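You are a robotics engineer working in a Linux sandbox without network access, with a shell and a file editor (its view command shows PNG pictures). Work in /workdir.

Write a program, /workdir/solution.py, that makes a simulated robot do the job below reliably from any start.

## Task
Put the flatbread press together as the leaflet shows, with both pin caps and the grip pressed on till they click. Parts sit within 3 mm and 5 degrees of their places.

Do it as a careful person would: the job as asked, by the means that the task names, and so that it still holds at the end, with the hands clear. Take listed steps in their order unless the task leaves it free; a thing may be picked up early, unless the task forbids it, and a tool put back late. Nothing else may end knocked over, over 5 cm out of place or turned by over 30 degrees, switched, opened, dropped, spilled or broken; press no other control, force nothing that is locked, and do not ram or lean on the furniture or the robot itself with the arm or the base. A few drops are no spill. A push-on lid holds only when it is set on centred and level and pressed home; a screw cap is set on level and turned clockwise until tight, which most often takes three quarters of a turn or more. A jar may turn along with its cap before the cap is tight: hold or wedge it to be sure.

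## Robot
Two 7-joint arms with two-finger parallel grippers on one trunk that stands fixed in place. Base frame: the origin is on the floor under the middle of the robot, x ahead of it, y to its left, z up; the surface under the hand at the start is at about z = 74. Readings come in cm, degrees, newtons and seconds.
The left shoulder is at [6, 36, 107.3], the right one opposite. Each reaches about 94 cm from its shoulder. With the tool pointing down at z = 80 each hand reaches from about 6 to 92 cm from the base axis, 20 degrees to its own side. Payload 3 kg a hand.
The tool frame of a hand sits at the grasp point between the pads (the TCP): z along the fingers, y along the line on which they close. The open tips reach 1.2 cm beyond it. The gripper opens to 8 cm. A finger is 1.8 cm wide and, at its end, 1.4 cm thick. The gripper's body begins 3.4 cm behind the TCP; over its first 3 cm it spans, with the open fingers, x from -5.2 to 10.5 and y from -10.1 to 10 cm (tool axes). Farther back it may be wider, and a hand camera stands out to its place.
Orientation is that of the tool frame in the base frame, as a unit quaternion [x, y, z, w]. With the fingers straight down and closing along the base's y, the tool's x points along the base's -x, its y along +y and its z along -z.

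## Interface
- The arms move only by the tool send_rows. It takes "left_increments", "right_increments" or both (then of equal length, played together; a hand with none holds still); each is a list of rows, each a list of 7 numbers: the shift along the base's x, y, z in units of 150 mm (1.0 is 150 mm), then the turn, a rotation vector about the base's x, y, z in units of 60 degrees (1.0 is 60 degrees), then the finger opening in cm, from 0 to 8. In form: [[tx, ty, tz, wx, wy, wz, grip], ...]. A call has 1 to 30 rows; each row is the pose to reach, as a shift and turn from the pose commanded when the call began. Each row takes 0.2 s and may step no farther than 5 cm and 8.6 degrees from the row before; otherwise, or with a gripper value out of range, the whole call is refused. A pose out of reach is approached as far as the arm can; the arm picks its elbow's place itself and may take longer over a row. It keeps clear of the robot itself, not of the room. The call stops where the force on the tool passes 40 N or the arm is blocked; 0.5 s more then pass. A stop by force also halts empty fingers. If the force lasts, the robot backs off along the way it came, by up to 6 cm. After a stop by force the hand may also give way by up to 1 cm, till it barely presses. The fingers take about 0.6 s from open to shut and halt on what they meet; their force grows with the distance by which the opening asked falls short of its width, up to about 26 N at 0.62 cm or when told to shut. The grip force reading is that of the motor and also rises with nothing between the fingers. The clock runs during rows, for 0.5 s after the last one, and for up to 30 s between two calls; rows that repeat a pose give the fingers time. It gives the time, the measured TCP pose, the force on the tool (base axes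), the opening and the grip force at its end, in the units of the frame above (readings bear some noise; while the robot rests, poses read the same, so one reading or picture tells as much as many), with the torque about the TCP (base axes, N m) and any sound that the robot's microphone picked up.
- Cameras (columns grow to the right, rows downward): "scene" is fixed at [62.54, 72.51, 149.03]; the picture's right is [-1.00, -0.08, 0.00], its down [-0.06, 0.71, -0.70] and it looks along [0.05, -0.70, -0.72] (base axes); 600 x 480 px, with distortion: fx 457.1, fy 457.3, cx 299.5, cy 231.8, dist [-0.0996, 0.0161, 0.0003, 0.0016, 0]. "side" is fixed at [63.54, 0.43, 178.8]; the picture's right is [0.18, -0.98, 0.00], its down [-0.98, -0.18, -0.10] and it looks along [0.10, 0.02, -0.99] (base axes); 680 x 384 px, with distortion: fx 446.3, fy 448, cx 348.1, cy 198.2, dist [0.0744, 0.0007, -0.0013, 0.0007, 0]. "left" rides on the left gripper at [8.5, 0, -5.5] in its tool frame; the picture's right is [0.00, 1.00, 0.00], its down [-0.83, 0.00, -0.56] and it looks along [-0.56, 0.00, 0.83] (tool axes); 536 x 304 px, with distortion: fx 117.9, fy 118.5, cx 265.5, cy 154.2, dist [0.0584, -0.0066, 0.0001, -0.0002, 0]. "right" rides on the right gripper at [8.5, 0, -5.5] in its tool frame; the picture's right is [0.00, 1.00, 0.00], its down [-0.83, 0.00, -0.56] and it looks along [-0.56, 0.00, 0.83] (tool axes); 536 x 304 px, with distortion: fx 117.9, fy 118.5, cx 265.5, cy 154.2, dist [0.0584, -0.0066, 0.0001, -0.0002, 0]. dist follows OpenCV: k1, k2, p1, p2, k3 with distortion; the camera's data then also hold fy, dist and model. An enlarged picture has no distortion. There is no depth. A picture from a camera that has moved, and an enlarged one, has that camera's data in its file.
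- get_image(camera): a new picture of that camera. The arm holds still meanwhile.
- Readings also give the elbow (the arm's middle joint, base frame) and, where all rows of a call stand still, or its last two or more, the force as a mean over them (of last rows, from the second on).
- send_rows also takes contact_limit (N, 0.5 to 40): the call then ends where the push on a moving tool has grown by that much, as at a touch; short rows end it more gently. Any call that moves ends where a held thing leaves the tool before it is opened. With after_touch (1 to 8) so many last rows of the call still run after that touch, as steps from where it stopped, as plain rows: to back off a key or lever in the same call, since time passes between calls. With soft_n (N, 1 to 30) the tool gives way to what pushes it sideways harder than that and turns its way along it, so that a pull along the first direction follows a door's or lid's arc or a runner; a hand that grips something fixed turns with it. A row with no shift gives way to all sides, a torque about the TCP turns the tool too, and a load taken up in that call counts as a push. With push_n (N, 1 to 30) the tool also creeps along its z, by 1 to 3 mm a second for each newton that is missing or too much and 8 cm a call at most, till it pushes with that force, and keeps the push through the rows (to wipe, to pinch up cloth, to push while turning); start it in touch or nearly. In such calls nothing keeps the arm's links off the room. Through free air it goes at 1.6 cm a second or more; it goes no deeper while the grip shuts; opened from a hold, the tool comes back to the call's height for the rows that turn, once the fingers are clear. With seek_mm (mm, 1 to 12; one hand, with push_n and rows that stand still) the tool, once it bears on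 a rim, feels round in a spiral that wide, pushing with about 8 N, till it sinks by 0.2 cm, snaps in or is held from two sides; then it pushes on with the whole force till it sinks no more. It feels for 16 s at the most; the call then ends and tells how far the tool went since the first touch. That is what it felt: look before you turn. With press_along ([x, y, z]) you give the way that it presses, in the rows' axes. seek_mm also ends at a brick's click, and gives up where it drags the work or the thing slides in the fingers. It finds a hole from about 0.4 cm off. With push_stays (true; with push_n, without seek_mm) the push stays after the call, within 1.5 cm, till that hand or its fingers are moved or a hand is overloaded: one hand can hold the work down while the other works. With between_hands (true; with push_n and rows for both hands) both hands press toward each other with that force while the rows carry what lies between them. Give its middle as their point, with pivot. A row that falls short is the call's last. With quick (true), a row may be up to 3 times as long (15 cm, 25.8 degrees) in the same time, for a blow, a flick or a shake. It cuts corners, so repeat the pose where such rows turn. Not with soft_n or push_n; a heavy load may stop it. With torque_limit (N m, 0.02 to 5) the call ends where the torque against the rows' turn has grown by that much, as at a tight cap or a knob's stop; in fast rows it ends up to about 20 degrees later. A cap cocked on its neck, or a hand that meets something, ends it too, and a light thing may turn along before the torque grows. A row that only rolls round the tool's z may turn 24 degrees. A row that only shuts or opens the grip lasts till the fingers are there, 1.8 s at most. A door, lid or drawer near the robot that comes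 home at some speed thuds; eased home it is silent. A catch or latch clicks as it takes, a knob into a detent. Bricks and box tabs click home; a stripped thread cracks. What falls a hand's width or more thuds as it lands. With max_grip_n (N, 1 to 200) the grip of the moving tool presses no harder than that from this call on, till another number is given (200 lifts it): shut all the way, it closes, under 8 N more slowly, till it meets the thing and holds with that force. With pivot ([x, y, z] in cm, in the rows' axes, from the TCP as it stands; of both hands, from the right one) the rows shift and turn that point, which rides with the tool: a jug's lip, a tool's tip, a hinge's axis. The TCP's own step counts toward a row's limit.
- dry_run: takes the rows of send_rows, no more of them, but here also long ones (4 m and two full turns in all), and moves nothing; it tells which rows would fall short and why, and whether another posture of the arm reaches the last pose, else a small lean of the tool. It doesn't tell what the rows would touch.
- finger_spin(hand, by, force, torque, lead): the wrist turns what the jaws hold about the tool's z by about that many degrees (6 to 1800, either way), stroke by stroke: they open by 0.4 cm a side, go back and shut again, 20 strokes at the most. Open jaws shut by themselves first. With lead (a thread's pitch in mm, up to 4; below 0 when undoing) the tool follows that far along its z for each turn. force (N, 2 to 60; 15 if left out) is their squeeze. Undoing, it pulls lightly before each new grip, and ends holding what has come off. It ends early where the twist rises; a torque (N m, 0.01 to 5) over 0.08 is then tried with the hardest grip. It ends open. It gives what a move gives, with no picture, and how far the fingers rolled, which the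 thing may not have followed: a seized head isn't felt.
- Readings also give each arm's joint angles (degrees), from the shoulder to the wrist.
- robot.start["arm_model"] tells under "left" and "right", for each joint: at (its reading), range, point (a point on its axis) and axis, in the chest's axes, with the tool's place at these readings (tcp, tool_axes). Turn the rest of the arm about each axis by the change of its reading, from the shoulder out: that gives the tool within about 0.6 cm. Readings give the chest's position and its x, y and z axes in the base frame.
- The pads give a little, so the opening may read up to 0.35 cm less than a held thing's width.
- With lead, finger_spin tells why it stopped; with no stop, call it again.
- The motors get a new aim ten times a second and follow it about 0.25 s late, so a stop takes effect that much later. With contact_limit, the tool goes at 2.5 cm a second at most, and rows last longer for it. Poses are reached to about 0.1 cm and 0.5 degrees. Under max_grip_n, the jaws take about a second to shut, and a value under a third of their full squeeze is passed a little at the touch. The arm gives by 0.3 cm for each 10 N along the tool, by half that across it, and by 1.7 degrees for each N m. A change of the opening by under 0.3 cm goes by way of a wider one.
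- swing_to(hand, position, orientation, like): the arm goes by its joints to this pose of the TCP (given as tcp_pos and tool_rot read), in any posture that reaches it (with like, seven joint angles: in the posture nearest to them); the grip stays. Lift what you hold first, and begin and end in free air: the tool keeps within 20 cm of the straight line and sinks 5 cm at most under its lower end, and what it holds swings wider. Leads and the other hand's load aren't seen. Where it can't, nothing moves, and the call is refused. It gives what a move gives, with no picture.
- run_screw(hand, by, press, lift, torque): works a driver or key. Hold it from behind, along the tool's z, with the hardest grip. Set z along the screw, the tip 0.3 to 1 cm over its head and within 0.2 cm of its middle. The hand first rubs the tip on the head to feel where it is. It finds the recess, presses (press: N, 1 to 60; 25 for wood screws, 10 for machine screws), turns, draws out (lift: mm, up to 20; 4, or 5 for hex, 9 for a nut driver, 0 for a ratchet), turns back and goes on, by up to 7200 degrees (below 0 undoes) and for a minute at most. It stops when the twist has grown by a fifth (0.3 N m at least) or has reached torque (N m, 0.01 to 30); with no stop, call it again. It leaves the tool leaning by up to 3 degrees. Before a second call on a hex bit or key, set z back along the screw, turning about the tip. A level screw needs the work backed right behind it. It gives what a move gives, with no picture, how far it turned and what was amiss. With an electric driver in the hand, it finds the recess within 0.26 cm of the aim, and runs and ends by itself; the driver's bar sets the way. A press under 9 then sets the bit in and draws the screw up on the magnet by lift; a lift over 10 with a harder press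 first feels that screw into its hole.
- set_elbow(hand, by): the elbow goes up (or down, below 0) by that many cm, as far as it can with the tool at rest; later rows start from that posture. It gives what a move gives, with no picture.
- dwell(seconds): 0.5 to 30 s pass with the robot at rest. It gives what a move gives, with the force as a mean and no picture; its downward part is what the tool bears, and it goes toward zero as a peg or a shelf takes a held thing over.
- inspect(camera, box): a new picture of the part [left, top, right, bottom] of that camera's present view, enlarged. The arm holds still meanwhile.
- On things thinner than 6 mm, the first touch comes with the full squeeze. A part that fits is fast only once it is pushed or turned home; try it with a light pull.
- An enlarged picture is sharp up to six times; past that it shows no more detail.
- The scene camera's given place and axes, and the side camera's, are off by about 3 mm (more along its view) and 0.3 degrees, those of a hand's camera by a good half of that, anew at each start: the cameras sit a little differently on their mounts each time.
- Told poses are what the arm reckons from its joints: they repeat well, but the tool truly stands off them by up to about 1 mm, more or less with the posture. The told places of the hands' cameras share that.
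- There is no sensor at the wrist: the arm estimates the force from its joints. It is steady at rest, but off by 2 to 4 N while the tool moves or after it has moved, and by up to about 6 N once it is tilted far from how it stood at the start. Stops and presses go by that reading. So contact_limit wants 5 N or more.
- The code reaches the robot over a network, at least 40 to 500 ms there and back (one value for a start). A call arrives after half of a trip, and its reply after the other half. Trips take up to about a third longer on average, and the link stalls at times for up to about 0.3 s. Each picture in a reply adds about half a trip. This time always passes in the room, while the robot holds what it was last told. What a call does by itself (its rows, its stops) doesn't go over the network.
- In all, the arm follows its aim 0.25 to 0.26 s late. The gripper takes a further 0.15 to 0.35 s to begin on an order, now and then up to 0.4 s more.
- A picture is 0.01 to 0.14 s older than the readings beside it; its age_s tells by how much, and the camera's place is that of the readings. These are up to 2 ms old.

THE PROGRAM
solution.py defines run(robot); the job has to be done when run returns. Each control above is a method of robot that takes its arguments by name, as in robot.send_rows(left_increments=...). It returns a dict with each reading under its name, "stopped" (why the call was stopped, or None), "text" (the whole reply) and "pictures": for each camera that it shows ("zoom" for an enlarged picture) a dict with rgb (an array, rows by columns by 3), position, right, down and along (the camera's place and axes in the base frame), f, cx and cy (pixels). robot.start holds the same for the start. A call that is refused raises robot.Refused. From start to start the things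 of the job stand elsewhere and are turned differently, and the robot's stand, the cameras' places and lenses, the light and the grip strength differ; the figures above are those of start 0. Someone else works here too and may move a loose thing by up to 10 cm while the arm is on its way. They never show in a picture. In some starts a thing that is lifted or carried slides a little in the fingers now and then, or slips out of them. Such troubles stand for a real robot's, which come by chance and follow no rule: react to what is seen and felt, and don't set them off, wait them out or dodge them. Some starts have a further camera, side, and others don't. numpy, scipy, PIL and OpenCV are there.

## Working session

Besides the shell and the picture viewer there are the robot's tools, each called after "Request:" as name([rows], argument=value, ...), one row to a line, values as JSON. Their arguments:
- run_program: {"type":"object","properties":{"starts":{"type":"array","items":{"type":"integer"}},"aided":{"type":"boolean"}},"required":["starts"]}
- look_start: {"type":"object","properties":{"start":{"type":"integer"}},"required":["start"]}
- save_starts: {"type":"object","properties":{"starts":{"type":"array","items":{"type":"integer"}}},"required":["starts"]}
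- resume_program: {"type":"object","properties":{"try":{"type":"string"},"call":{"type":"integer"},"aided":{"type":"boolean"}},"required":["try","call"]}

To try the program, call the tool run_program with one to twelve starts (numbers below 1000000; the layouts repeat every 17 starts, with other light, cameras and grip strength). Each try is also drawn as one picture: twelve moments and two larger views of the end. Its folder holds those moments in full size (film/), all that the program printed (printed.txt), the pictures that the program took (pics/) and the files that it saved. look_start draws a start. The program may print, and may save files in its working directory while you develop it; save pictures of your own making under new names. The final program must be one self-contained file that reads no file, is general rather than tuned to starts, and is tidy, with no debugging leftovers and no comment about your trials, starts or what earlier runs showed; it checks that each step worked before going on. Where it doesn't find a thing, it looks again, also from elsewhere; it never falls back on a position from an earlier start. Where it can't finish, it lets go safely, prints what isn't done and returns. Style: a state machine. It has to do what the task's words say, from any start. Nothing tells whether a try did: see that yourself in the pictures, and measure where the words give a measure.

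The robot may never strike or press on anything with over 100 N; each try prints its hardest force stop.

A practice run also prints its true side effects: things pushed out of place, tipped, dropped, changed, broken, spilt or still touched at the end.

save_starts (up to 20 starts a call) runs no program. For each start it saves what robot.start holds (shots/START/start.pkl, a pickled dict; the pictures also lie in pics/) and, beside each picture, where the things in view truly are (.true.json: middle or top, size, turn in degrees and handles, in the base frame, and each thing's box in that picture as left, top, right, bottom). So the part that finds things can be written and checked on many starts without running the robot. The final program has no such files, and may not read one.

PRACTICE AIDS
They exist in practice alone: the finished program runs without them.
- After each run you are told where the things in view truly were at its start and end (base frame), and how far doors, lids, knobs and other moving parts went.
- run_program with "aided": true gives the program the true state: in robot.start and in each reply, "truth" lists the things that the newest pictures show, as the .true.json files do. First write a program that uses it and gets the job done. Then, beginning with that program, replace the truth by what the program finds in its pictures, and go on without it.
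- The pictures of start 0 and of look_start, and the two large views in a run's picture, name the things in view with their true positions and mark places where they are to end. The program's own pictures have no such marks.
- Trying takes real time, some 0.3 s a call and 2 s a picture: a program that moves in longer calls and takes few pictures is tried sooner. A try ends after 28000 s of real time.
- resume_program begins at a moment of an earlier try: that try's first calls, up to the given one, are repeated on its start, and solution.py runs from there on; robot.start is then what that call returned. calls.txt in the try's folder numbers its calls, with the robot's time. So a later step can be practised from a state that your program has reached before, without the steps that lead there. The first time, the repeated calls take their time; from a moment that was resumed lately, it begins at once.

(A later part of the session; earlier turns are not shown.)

View /tmp/m.png

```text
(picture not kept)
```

```bash
cd /workdir && ls -la . src dev && cat runs/010_start5/printed.txt
```

```text
.:
total 48
drwxr-xr-x  8 agent agent  4096 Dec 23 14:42 .
drwxr-xr-x 22 root  root   4096 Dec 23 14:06 ..
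drwxr-xr-x  2 agent agent  4096 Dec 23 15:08 dev
drwxr-xr-x  2 agent agent  4096 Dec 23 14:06 pics
drwxr-xr-x 26 agent agent  4096 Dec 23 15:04 runs
drwxr-xr-x 19 agent agent  4096 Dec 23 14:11 shots
-rw-r--r--  1 agent agent 12014 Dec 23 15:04 solution.py
drwxr-xr-x  2 agent agent  4096 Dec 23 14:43 src
drwxr-xr-x  3 agent agent  4096 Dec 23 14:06 start0

dev:
total 64
drwxr-xr-x 2 agent agent  4096 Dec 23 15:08 .
drwxr-xr-x 8 agent agent  4096 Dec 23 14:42 ..
-rw-r--r-- 1 agent agent  2247 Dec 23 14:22 base.py
-rw-r--r-- 1 agent agent  5070 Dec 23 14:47 bundle.py
-rw-r--r-- 1 agent agent   575 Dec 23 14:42 colstat.py
-rw-r--r-- 1 agent agent 12014 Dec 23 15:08 exp2.py
-rw-r--r-- 1 agent agent   641 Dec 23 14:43 load.py
-rw-r--r-- 1 agent agent  1942 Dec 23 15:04 mech.py
-rw-r--r-- 1 agent agent   755 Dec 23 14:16 mont.py
-rw-r--r-- 1 agent agent   865 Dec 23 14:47 ortho.py
-rw-r--r-- 1 agent agent   377 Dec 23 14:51 ortho2.py
-rw-r--r-- 1 agent agent   226 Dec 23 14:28 pk.py
-rw-r--r-- 1 agent agent   661 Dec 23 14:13 summ.py

src:
total 28
drwxr-xr-x 2 agent agent 4096 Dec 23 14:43 .
drwxr-xr-x 8 agent agent 4096 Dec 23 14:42 ..
-rw-r--r-- 1 agent agent  202 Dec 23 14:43 _head.py
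-rw-r--r-- 1 agent agent 6701 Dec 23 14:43 a_geom.py
-rw-r--r-- 1 agent agent 7845 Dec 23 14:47 c_vision.py
 left [66.79 28.11 84.7 ] err [0.02 0.06 0.  ] [-0.1  0.  -0.3] F [0.5, 0.0, 0.9] gap 4.0 0.0  
 left [66.79 28.11 76.7 ] err [ 0.04 -0.04  0.11] [-0.2 -0.2 -0. ] F [0.6, -0.3, 1.9] gap 4.0 0.0  
grasp left [66.79 28.11 76.7 ] err [-0.01 -0.02  0.06] [-0.1 -0.3 -0. ] F [-0.5, 0.1, 1.5] gap 1.39 40.0  
 left [66.79 28.11 84.7 ] err [ 0.03  0.04 -0.02] [-0.1 -0.3 -0. ] F [0.5, -0.2, 1.8] gap 0.0 30.5  
 left [72.6   3.55 85.7 ] err [-5.77 24.38 -1.03] [ -0.1  -0.2 -48.5] F [0.8, -1.7, 1.2] gap 0.0 31.4 stopped in row 1 (left hand): the held thing left the tool; the commanded pose is now the measured one ['stopped in row 1 (left hand): the held thing left the tool; the commanded pose is now the measured one']
 left [72.6   3.55 81.2 ] err [0.05 0.15 0.02] [0.2 0.  0.3] F [1.3, -0.4, 1.3] gap 0.0 31.3  
   TRUTH [([67.4, 27.0, 76.0], -138.0, 0)]
place left [72.6   3.55 78.4 ] err [ 0.    0.19 -0.01] [ 0.  -0.1  0. ] F [1.7, -0.1, 0.9] gap 0.0 30.8  
 left [72.6   3.55 78.4 ] err [ 0.    0.19 -0.01] [ 0.  -0.1  0. ] F [1.7, 0.2, 0.9] gap 3.0 0.1  
 left [72.6   3.55 88.7 ] err [-0.05  0.23 -0.04] [ 0.  -0.1  0. ] F [1.6, -1.1, 0.8] gap 3.0 0.0  
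 left [70. 25. 92.] err [-0.03  0.17 -0.03] [ 0.2  0.  -0.1] F [1.7, 0.6, 0.8] gap 3.0 0.0  
 right [ 68.53 -32.62  85.  ] err [-0.01 -0.06  0.05] [-0.   0.3 -0.3] F [-2.4, 0.7, 1.8] gap 4.0 0.2  
 right [ 68.53 -32.62  77.  ] err [0.04 0.07 0.05] [ 0.1 -0.1  0.1] F [-1.5, -0.1, 1.1] gap 4.0 0.1  
grasp right [ 68.53 -32.62  77.  ] err [-0.02  0.05 -0.02] [ 0.1  0.1 -0. ] F [-1.8, -0.6, 0.7] gap 1.86 40.0  
 right [ 68.53 -32.62  85.  ] err [-0.04  0.   -0.03] [ 0.1  0.1 -0. ] F [-0.4, -0.5, -0.3] gap 1.86 39.7  
 right [82.4 -7.4 83.6] err [ 0.01  0.02 -0.03] [ 0.2  0.  -0.1] F [0.4, -0.5, -0.1] gap 1.86 40.0  
 right [82.4 -7.2 77.6] err [0.   0.01 0.06] [ 0.2 -0.1  0. ] F [-1.5, -0.6, 1.0] gap 1.86 39.5  
ins right [82.4  0.3 77.6] err [ 0.01 -0.34 -0.07] [0.1 0.1 0. ] F [-0.6, -2.8, -0.1] gap 1.86 40.6 stopped in row 25 (right hand): the force on the tool changed by as much as was asked; the commanded pose now lies on the row's line, as far along as the tool got ["stopped in row 25 (right hand): the force on the tool changed by as much as was asked; the commanded pose now lies on the row's line, as far along as the tool got"]
 right [ 8.241e+01 -4.000e-02  7.753e+01] err [ 0.1  -0.07  0.17] [ 0.  -0.2 -0. ] F [2.2, -0.8, -1.0] gap 3.93 0.1  
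 right [79.4 -4.9 85.6] err [-0.02  0.02  0.09] [-0.3 -0.1  0. ] F [-0.2, 1.3, -0.2] gap 3.96 0.1  
   TRUTH [([82.4, 3.1, 77.5], -180.0, 90), ([60.8, -30.1, 77.0], -16.0, 90)]
 left [84.03 23.97 85.19] err [0.   0.18 0.12] [0.2 0.  0.3] F [0.6, -1.1, 1.6] gap 4.0 0.0  
 left [84.03 23.97 79.19] err [ 0.    0.21 -0.  ] [ 0.1 -0.1  0.3] F [0.2, -1.2, 1.3] gap 4.0 0.0  
 left [84.03 23.97 77.19] err [0.   0.16 0.02] [ 0.1 -0.4  0.4] F [-0.9, -1.3, 1.8] gap 4.0 0.0  
grasp left [84.03 23.97 77.19] err [0.   0.17 0.05] [0.1 0.  0.4] F [-1.2, -1.2, 2.1] gap 2.11 40.1  
 left [84.03 23.97 85.19] err [-0.05  0.25 -0.03] [-0.1  0.2  0.4] F [0.6, -0.2, 0.1] gap 2.11 40.6  
   TRUTH [([84.1, 23.9, 84.6], -180.0, 90), ([83.9, 30.9, 84.6], 168.0, 90)]
 right [82.34 -3.97 83.85] err [-0.01  0.08  0.11] [-0.2 -0.2  0.2] F [-1.7, -0.5, 1.4] gap 0.0 30.9  
 right [82.34 -3.17 77.85] err [-0.04 -0.04  0.08] [-0.2 -0.3 -0. ] F [-1.9, -0.5, 0.3] gap 0.0 31.0  
back right [82.34 -1.47 77.85] err [ 0.09 -0.63  0.13] [-0.2 -0.3 -0. ] F [-1.4, -1.8, 0.2] gap 0.0 30.5 stopped in row 15 (right hand): the force on the tool changed by as much as was asked; the commanded pose now lies on the row's line, as far along as the tool got ["stopped in row 15 (right hand): the force on the tool changed by as much as was asked; the commanded pose now lies on the row's line, as far along as the tool got"]
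 left [82.26 10.25 84.17] err [ 0.02  0.27 -0.  ] [0.2 0.  0.3] F [1.7, -0.1, 0.4] gap 2.11 39.9  
pre left [82.26  9.45 78.17] err [0.4  0.56 1.79] [-0.4 -0.6  0.5] F [-3.2, 6.1, 25.3] gap 2.2 39.5  
   TRUTH [([82.8, 10.1, 79.7], 134.0, 107), ([81.7, 23.7, 75.0], -140.0, 87)]
cap1.4 left [82.26  8.65 78.17] err [0.56 1.41 1.94] [-0.4 -0.8  0.5] F [-0.7, 1.5, 5.8] gap 2.15 40.8 stopped in row 5 (left hand): the force on the tool changed by as much as was asked; the commanded pose now lies on the row's line, as far along as the tool got ["stopped in row 5 (left hand): the force on the tool changed by as much as was asked; the commanded pose now lies on the row's line, as far along as the tool got"]
cap1.0 left [82.26  8.25 78.17] err [0.6  1.64 1.97] [-0.4 -0.6  0. ] F [-0.6, -0.8, 2.4] gap 2.15 39.6 stopped in row 6 (left hand): the force on the tool changed by as much as was asked; the commanded pose now lies on the row's line, as far along as the tool got ["stopped in row 6 (left hand): the force on the tool changed by as much as was asked; the commanded pose now lies on the row's line, as far along as the tool got"]
cap0.7 left [82.26  7.95 78.17] err [0.57 2.02 1.95] [-0.1 -0.4  0.3] F [0.4, -0.9, 2.0] gap 2.15 39.9 stopped in row 7 (left hand): the force on the tool changed by as much as was asked; the commanded pose now lies on the row's line, as far along as the tool got ["stopped in row 7 (left hand): the force on the tool changed by as much as was asked; the commanded pose now lies on the row's line, as far along as the tool got"]
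cap0.5 left [82.26  7.75 78.17] err [0.52 2.08 1.94] [-0.  -0.2  0.3] F [0.5, 0.0, 3.1] gap 2.15 40.3 stopped in row 6 (left hand): the force on the tool changed by as much as was asked; the commanded pose now lies on the row's line, as far along as the tool got ["stopped in row 6 (left hand): the force on the tool changed by as much as was asked; the commanded pose now lies on the row's line, as far along as the tool got"]
sq [82.76, 9.84, 80.11] [0.7, -0.8, 4.3] [82.3, -2.52, 78.01] [-1.3, -1.0, -1.2] 
sq [82.76, 9.86, 80.1] [0.9, 1.5, 4.3] [82.34, -2.5, 78.03] [-1.8, -3.0, -1.0] 
sq [82.77, 9.85, 80.11] [-0.4, 2.8, 4.9] [82.38, -2.5, 77.96] [-2.2, -4.6, -1.7] 
sq [82.8, 9.79, 80.11] [-0.4, 4.3, 5.1] [82.39, -2.49, 77.99] [-2.5, -4.9, -1.7] 
sq [82.82, 9.71, 80.16] [-0.3, 4.6, 5.4] [82.36, -2.48, 78.03] [-2.7, -6.1, -2.2] 
sq [82.83, 9.71, 80.16] [-1.6, 5.9, 7.0] [82.43, -2.45, 78.0] [-4.0, -7.3, -2.3] 
sq [82.83, 9.7, 80.17] [-1.4, 8.0, 6.8] [82.43, -2.43, 78.0] [-5.2, -9.1, -2.5] 
sq [82.84, 9.69, 80.19] [-1.7, 10.4, 7.4] [82.43, -2.4, 78.0] [-4.5, -8.7, -2.7] 
sq [82.85, 9.69, 80.19] [-1.6, 10.4, 7.1] [82.42, -2.36, 78.01] [-3.7, -10.1, -3.1] 
sq [82.86, 9.68, 80.21] [-1.7, 12.8, 7.0] [82.42, -2.33, 78.02] [-3.2, -9.4, -3.1] 
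sq [82.88, 9.69, 80.22] [-3.7, 14.6, 7.8] [82.41, -2.28, 78.02] [-3.4, -10.5, -3.5] 
sq [82.88, 9.68, 80.24] [-2.4, 15.6, 7.4] [82.42, -2.24, 78.02] [-3.1, -11.8, -3.6] 
   TRUTH [([83.0, 9.8, 79.9], 136.0, 107), ([81.8, 23.7, 75.0], -140.0, 87)]
   TRUTH [([82.4, 3.3, 77.6], 176.0, 91), ([60.8, -30.1, 77.0], -16.0, 90)]
ease [82.88, 9.69, 80.25] [-0.6, 11.2, 7.7] [82.43, -2.2, 78.03] [-4.0, -5.6, -1.8] 
 right [82.43 -3.06 77.98] err [-0.03 -0.5   0.03] [-0.1  0.1  0. ] F [-1.2, 0.7, -0.9] gap 0.0 31.0  
pull left [82.78  9.53 80.11] err [0.07 0.19 0.11] [-0.3 -0.2  0.1] F [-0.2, 0.8, 5.3] gap 2.15 40.6  
   TRUTH [([72.0, 3.5, 77.8], -90.0, 0)]
 left [82.78  9.53 80.11] err [-0.01  0.2   0.09] [-0.4 -0.1  0. ] F [0.4, -1.2, -0.7] gap 4.04 0.1  
 left [80.78 11.53 88.11] err [-0.06  0.13 -0.22] [-0.   0.   0.2] F [1.5, -0.7, -0.6] gap 4.04 0.1  
   TRUTH [([82.1, 14.8, 77.4], 46.0, 161), ([81.8, 23.7, 75.0], -140.0, 87)]
   TRUTH [([82.4, 3.3, 77.5], -180.0, 90), ([60.8, -30.1, 77.0], -16.0, 90)]
 right [80.43 -5.06 85.98] err [-0.01 -0.33  0.02] [-0.1  0.1  0. ] F [-2.2, -0.5, -0.9] gap 0.0 30.9  
 left [70. 25. 92.] err [-0.13  0.17 -0.2 ] [0.  0.2 0.2] F [0.7, -0.2, 1.2] gap 4.04 0.0  
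 right [ 67.19 -17.36  85.6 ] err [-0.06 -0.33 -0.03] [0.2 0.1 0.1] F [-0.3, 1.3, 0.2] gap 4.0 0.1  
 right [ 67.19 -17.36  77.6 ] err [-0.09 -0.49  0.  ] [-0.   0.  -0.1] F [0.3, 1.3, 1.4] gap 4.0 0.1  
grasp right [ 67.19 -17.36  77.6 ] err [-0.09 -0.48  0.03] [ 0.  -0.1 -0.1] F [-2.0, 1.2, 5.5] gap 1.57 39.9  
 right [ 67.19 -17.36  85.6 ] err [-0.12 -0.45  0.05] [-0.1 -0.  -0.1] F [-0.2, 1.1, -0.6] gap 1.65 0.2  
   TRUTH [([69.1, -17.1, 77.0], -84.0, 90)]
 right [69.6   3.55 85.7 ] err [ -2.52 -21.15  -0.06] [0.1 0.  5. ] F [-1.6, 0.2, 0.1] gap 0.0 31.1 stopped in row 1 (right hand): the held thing left the tool; the commanded pose is now the measured one ['stopped in row 1 (right hand): the held thing left the tool; the commanded pose is now the measured one']
 right [69.6   3.55 83.8 ] err [-0.02 -0.17  0.02] [-0.1  0.1 -0.1] F [-0.1, -0.1, 1.2] gap 0.0 30.2  
place right [69.6   3.55 80.8 ] err [ 0.   -0.2  -0.01] [-0.1  0.  -0.1] F [-1.0, 0.5, 0.6] gap 0.0 31.2  
 right [69.6   3.55 80.8 ] err [ 0.01 -0.22 -0.01] [-0.1  0.  -0.1] F [-1.1, 0.7, 0.4] gap 3.0 0.0  
 right [69.6   3.55 89.2 ] err [-0.03 -0.19 -0.03] [-0.1  0.  -0.1] F [-1.2, -0.1, -0.3] gap 3.0 0.1  
   TRUTH [([69.1, -17.1, 77.0], -84.0, 90)]
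 right [ 61.06 -33.28  85.  ] err [-0.05 -0.24  0.01] [ 0.2 -0.1 -0.1] F [-1.1, 0.4, 2.5] gap 4.0 0.1  
 right [ 61.06 -33.28  77.  ] err [ 0.01 -0.18  0.05] [-0.  -0.   0.2] F [-1.4, 1.0, 0.2] gap 4.0 0.0  
grasp right [ 61.06 -33.28  77.  ] err [-0.02 -0.2   0.01] [-0.  -0.   0.2] F [-1.1, 1.0, -0.6] gap 1.86 39.9  
 right [ 61.06 -33.28  85.  ] err [-0.03 -0.22  0.02] [-0.  -0.   0.1] F [-0.2, 1.8, -0.1] gap 1.86 40.4  
 right [61.6 -7.4 86.6] err [-0.02 -0.22 -0.04] [0.1 0.2 0. ] F [0.3, 0.0, -1.0] gap 1.86 39.9  
 right [61.6 -7.2 80.6] err [-0.01 -0.24 -0.07] [0.1 0.2 0. ] F [-0.4, -0.9, 0.4] gap 1.86 39.9  
ins right [61.6  0.3 80.6] err [ 0.01 -0.38  0.05] [-0.   0.2  0. ] F [-2.5, -5.3, 1.5] gap 1.87 39.5  
 right [61.6  0.3 80.6] err [ 0.01 -0.39  0.04] [0.1 0.2 0. ] F [-2.0, 0.1, 1.4] gap 3.96 0.1  
 right [58.6 -4.9 88.6] err [-0.03 -0.18  0.02] [0.1 0.2 0. ] F [-1.9, -0.1, 1.3] gap 3.96 0.0  
   TRUTH [([82.4, 3.3, 77.5], -180.0, 90), ([61.6, 3.4, 80.5], -4.0, 90)]
 left [83.95 30.96 85.09] err [-0.08  0.1  -0.21] [ 0.2  0.4 -0.2] F [1.7, -0.9, 2.1] gap 4.04 0.0  
 left [83.95 30.96 79.09] err [-0.07  0.15 -0.19] [ 0.3  0.2 -0.1] F [0.3, 0.5, -0.1] gap 4.04 0.0  
 left [83.95 30.96 77.09] err [-0.11  0.16 -0.24] [ 0.3  0.2 -0.1] F [0.1, -0.4, 0.5] gap 4.04 0.0  
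grasp left [83.95 30.96 77.09] err [-0.13  0.17 -0.26] [ 0.3  0.2 -0.1] F [0.3, -0.2, 0.5] gap 0.0 28.2  
 left [83.95 30.96 85.09] err [-0.09  0.16 -0.27] [ 0.1  0.3 -0.2] F [1.2, -0.1, 0.1] gap 0.0 28.0  
   TRUTH [([82.1, 14.8, 77.4], 46.0, 161), ([81.8, 23.7, 75.0], -140.0, 87)]
 right [61.6  -3.97 86.86] err [ 0.01 -0.16  0.04] [-0.   0.2  0.1] F [-0.7, 0.0, -0.7] gap 0.0 30.9  
 right [61.6  -3.17 80.86] err [ 0.01 -0.09  0.01] [0.1 0.3 0.2] F [-1.5, -0.5, 1.7] gap 0.0 30.9  
back right [61.6  -1.47 80.86] err [ 0.06 -0.63  0.02] [-0.   0.3 -0. ] F [-2.5, -1.1, 0.3] gap 0.0 30.8 stopped in row 16 (right hand): the force on the tool changed by as much as was asked; the commanded pose now lies on the row's line, as far along as the tool got ["stopped in row 16 (right hand): the force on the tool changed by as much as was asked; the commanded pose now lies on the row's line, as far along as the tool got"]
 left [61.6  10.24 87.09] err [-0.1   0.21 -0.3 ] [ 0.  -0.1  0.1] F [0.6, -0.7, -0.2] gap 0.0 28.1  
pre left [61.6   9.44 81.09] err [-0.12  0.14 -0.16] [ 0.   0.2 -0.1] F [-1.0, 0.7, 0.3] gap 0.0 28.5  
   TRUTH [([82.1, 14.8, 77.4], 46.0, 161), ([81.8, 23.7, 75.0], -140.0, 87)]
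cap1.4 left [61.6   8.64 81.09] err [-0.07  0.2  -0.19] [ 0.   0.4 -0.1] F [0.4, 0.9, 0.1] gap 0.0 28.2  
cap1.0 left [61.6   8.24 81.09] err [-0.04  0.23 -0.17] [0.  0.4 0. ] F [0.4, 3.3, 0.2] gap 0.0 28.9  
cap0.7 left [61.6   7.94 81.09] err [-0.06  0.39 -0.19] [0.1 0.3 0.2] F [-0.3, 6.6, 0.8] gap 0.0 27.9  
cap0.5 left [61.6   7.74 81.09] err [-0.01  0.49 -0.21] [0.1 0.3 0.2] F [-1.0, 8.5, 1.2] gap 0.0 28.7  
sq [61.54, 8.2, 80.87] [-0.7, 9.9, 1.0] [61.71, -2.48, 80.87] [-3.8, -7.9, 3.3] 
sq [61.57, 8.18, 80.86] [-1.4, 12.1, 1.9] [61.7, -2.49, 80.87] [-3.2, -8.9, 2.5] 
sq [61.59, 8.16, 80.82] [-1.4, 13.2, 1.8] [61.73, -2.53, 80.9] [-3.4, -10.0, 3.2] 
sq [61.57, 8.14, 80.79] [-1.3, 14.9, 1.5] [61.75, -2.53, 80.89] [-4.2, -12.4, 3.8] 
sq [61.59, 8.13, 80.79] [-1.3, 16.8, 1.4] [61.74, -2.53, 80.9] [-3.8, -13.4, 2.7] 
sq [61.56, 8.11, 80.78] [-1.0, 17.6, 1.7] [61.76, -2.55, 80.91] [-3.9, -14.0, 2.6] 
sq [61.58, 8.08, 80.8] [-1.7, 19.9, 2.5] [61.77, -2.56, 80.89] [-5.8, -17.1, 4.5] 
sq [61.59, 8.06, 80.8] [-1.7, 22.5, 2.7] [61.77, -2.57, 80.91] [-5.2, -18.7, 3.0] 
sq [61.61, 8.05, 80.78] [-3.0, 24.3, 2.9] [61.78, -2.54, 80.86] [-7.0, -21.7, 4.0] 
sq [61.6, 8.04, 80.77] [-2.5, 25.3, 3.2] [61.79, -2.55, 80.85] [-6.9, -21.7, 4.0] 
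sq [61.63, 8.02, 80.75] [-3.1, 26.9, 3.5] [61.78, -2.56, 80.87] [-6.8, -23.6, 2.2] 
sq [61.63, 8.0, 80.72] [-3.1, 29.3, 3.3] [61.8, -2.57, 80.87] [-8.1, -26.5, 2.6] 
   TRUTH [([82.1, 14.8, 77.4], 46.0, 161), ([81.8, 23.7, 75.0], -140.0, 87)]
   TRUTH [([82.4, 3.3, 77.5], -180.0, 90), ([61.6, 2.9, 80.6], 169.0, 90)]
ease [61.63, 7.95, 80.7] [-1.1, 22.0, 2.7] [61.8, -2.62, 80.93] [-5.5, -21.6, 1.9] 
 right [61.66 -3.06 80.88] err [ 0.01 -0.29 -0.04] [0. 0. 0.] F [-1.0, -4.8, 0.3] gap 0.0 31.2  
pull left [61.6   7.44 81.09] err [-0.12  0.18 -0.18] [0.  0.4 0. ] F [0.5, 0.8, -0.5] gap 0.0 28.4  
   TRUTH [([72.0, 3.5, 77.8], -90.0, 0)]
 left [61.6   7.44 81.09] err [-0.1   0.17 -0.18] [ 0.   0.4 -0.1] F [0.9, -0.6, 0.2] gap 4.0 0.0  
 left [59.6   9.44 89.09] err [-0.16  0.2  -0.23] [0.  0.2 0.1] F [0.6, -0.7, 0.4] gap 4.0 0.1  
   TRUTH [([82.1, 14.9, 77.4], 46.0, 161), ([81.8, 23.7, 75.0], -140.0, 87)]
   TRUTH [([82.4, 3.3, 77.5], -180.0, 90), ([61.6, 2.5, 80.6], -86.0, 89)]
 right [59.66 -5.06 88.88] err [-0.04  0.01 -0.03] [ 0.  -0.   0.1] F [-1.6, 2.4, 1.5] gap 0.0 30.9  
 left [70. 25. 92.] err [-0.08  0.13 -0.19] [-0.1  0.6 -0.3] F [1.3, 0.1, 1.5] gap 4.0 0.0  
 right [ 76.3  -26.59  85.  ] err [-0.06 -0.03 -0.07] [-0.   0.2  0.1] F [-0.2, -0.1, -1.8] gap 4.5 0.0  
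at right [ 76.3  -26.59  77.  ] err [-0.17 -0.04 -0.05] [0.1 0.2 0. ] F [-0.5, -0.2, 0.6] gap 4.5 0.1  
grasp right [ 76.3  -26.59  77.  ] err [-0.16 -0.04 -0.04] [0.1 0.2 0. ] F [-0.6, -0.3, 0.3] gap 2.3 39.7  
 right [ 76.3  -26.59  85.  ] err [-0.23 -0.09 -0.21] [0.1 0.3 0. ] F [0.6, 0.3, 0.3] gap 2.3 40.3  
   TRUTH [([77.3, -26.6, 85.0], -85.0, 91)]
 right [85.85  3.55 83.6 ] err [-0.77 -1.81  0.1 ] [-0.9  0.1  0.3] F [-0.6, 0.1, -1.9] gap 2.3 40.4  ['right hand out of reach, approached as far as the arm can: row 8 (row 8: the arm is stretched; short by 1.8 cm and 1.0 degrees)']
pre right [85.85  3.55 80.6 ] err [-0.77 -1.81  3.09] [-0.9  0.   0.5] F [-0.6, -0.1, -1.6] gap 2.3 39.9  ['right hand out of reach, approached as far as the arm can: row 1 (row 1: the arm is stretched; short by 3.7 cm and 1.0 degrees)']
   TRUTH [([86.3, 1.7, 83.7], -90.0, 91)]
grip4.3 right [85.15  3.55 80.6 ] err [-0.22 -1.51  2.37] [-0.2 -0.1  0.3] F [-1.1, 0.1, -1.1] gap 2.3 40.3  ['right hand out of reach, approached as far as the arm can: row 4 (row 4: the arm is stretched; short by 0.4 cm and 0.0 degrees)']
grip3.8 right [84.65  3.55 80.6 ] err [-0.02 -1.07  1.67] [-0.1 -0.2  0.3] F [1.8, -1.4, 0.5] gap 2.3 39.8  ['right hand out of reach, approached as far as the arm can: row 4 (row 4: the arm is stretched; short by 0.4 cm and 0.0 degrees)']
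grip2.0 right [82.85  3.55 80.6 ] err [0.05 0.   0.01] [-0.2 -0.1 -0.1] F [-1.5, -2.1, -1.1] gap 2.3 39.8  
grip1.0 right [81.85  3.55 80.6 ] err [ 0.06 -0.05  0.  ] [-0.2 -0.1 -0.1] F [1.2, -0.9, -0.6] gap 2.3 40.0  
grip0.6 right [81.45  3.55 80.6 ] err [ 0.07 -0.02  0.06] [-0.2 -0.1 -0.1] F [1.9, -0.9, -0.5] gap 2.3 39.6  
grip0.4 right [81.25  3.55 80.6 ] err [ 0.04 -0.06  0.02] [-0.2 -0.1 -0.1] F [1.4, -0.9, -0.4] gap 2.3 40.2  
grip0.2 right [81.05  3.55 80.6 ] err [ 0.   -0.08  0.02] [-0.2 -0.1 -0.1] F [0.1, -0.3, -0.9] gap 2.3 39.9  
grip0.0 right [80.85  3.55 80.6 ] err [ 0.06 -0.04 -0.01] [-0.2 -0.1 -0.1] F [-0.6, -0.5, -0.5] gap 2.3 40.3  
grip-0.2 right [80.65  3.55 80.6 ] err [ 0.05 -0.04  0.02] [-0.2 -0.1 -0.1] F [-1.8, 1.7, -1.8] gap 2.3 39.9  
grip-0.4 right [80.45  3.55 80.6 ] err [ 0.04 -0.07  0.  ] [-0.2 -0.1 -0.1] F [-1.9, 1.2, -1.0] gap 2.3 39.7  
grip-0.6 right [80.25  3.55 80.6 ] err [ 0.01 -0.07  0.05] [-0.2 -0.1 -0.1] F [-1.4, 0.6, -1.5] gap 2.3 39.8  
   TRUTH [([81.4, 3.4, 80.7], -90.0, 90)]
   TRUTH [([72.0, 3.5, 77.8], -90.0, 0)]
 right [80.25  3.55 80.6 ] err [ 0.   -0.08  0.02] [-0.2 -0.1 -0.1] F [-1.7, 0.9, -1.3] gap 4.0 0.2  
 right [77.25  3.55 88.6 ] err [ 0.07  0.04 -0.05] [-0.2 -0.1 -0.1] F [-0.4, -0.5, 1.0] gap 4.0 0.1  
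```

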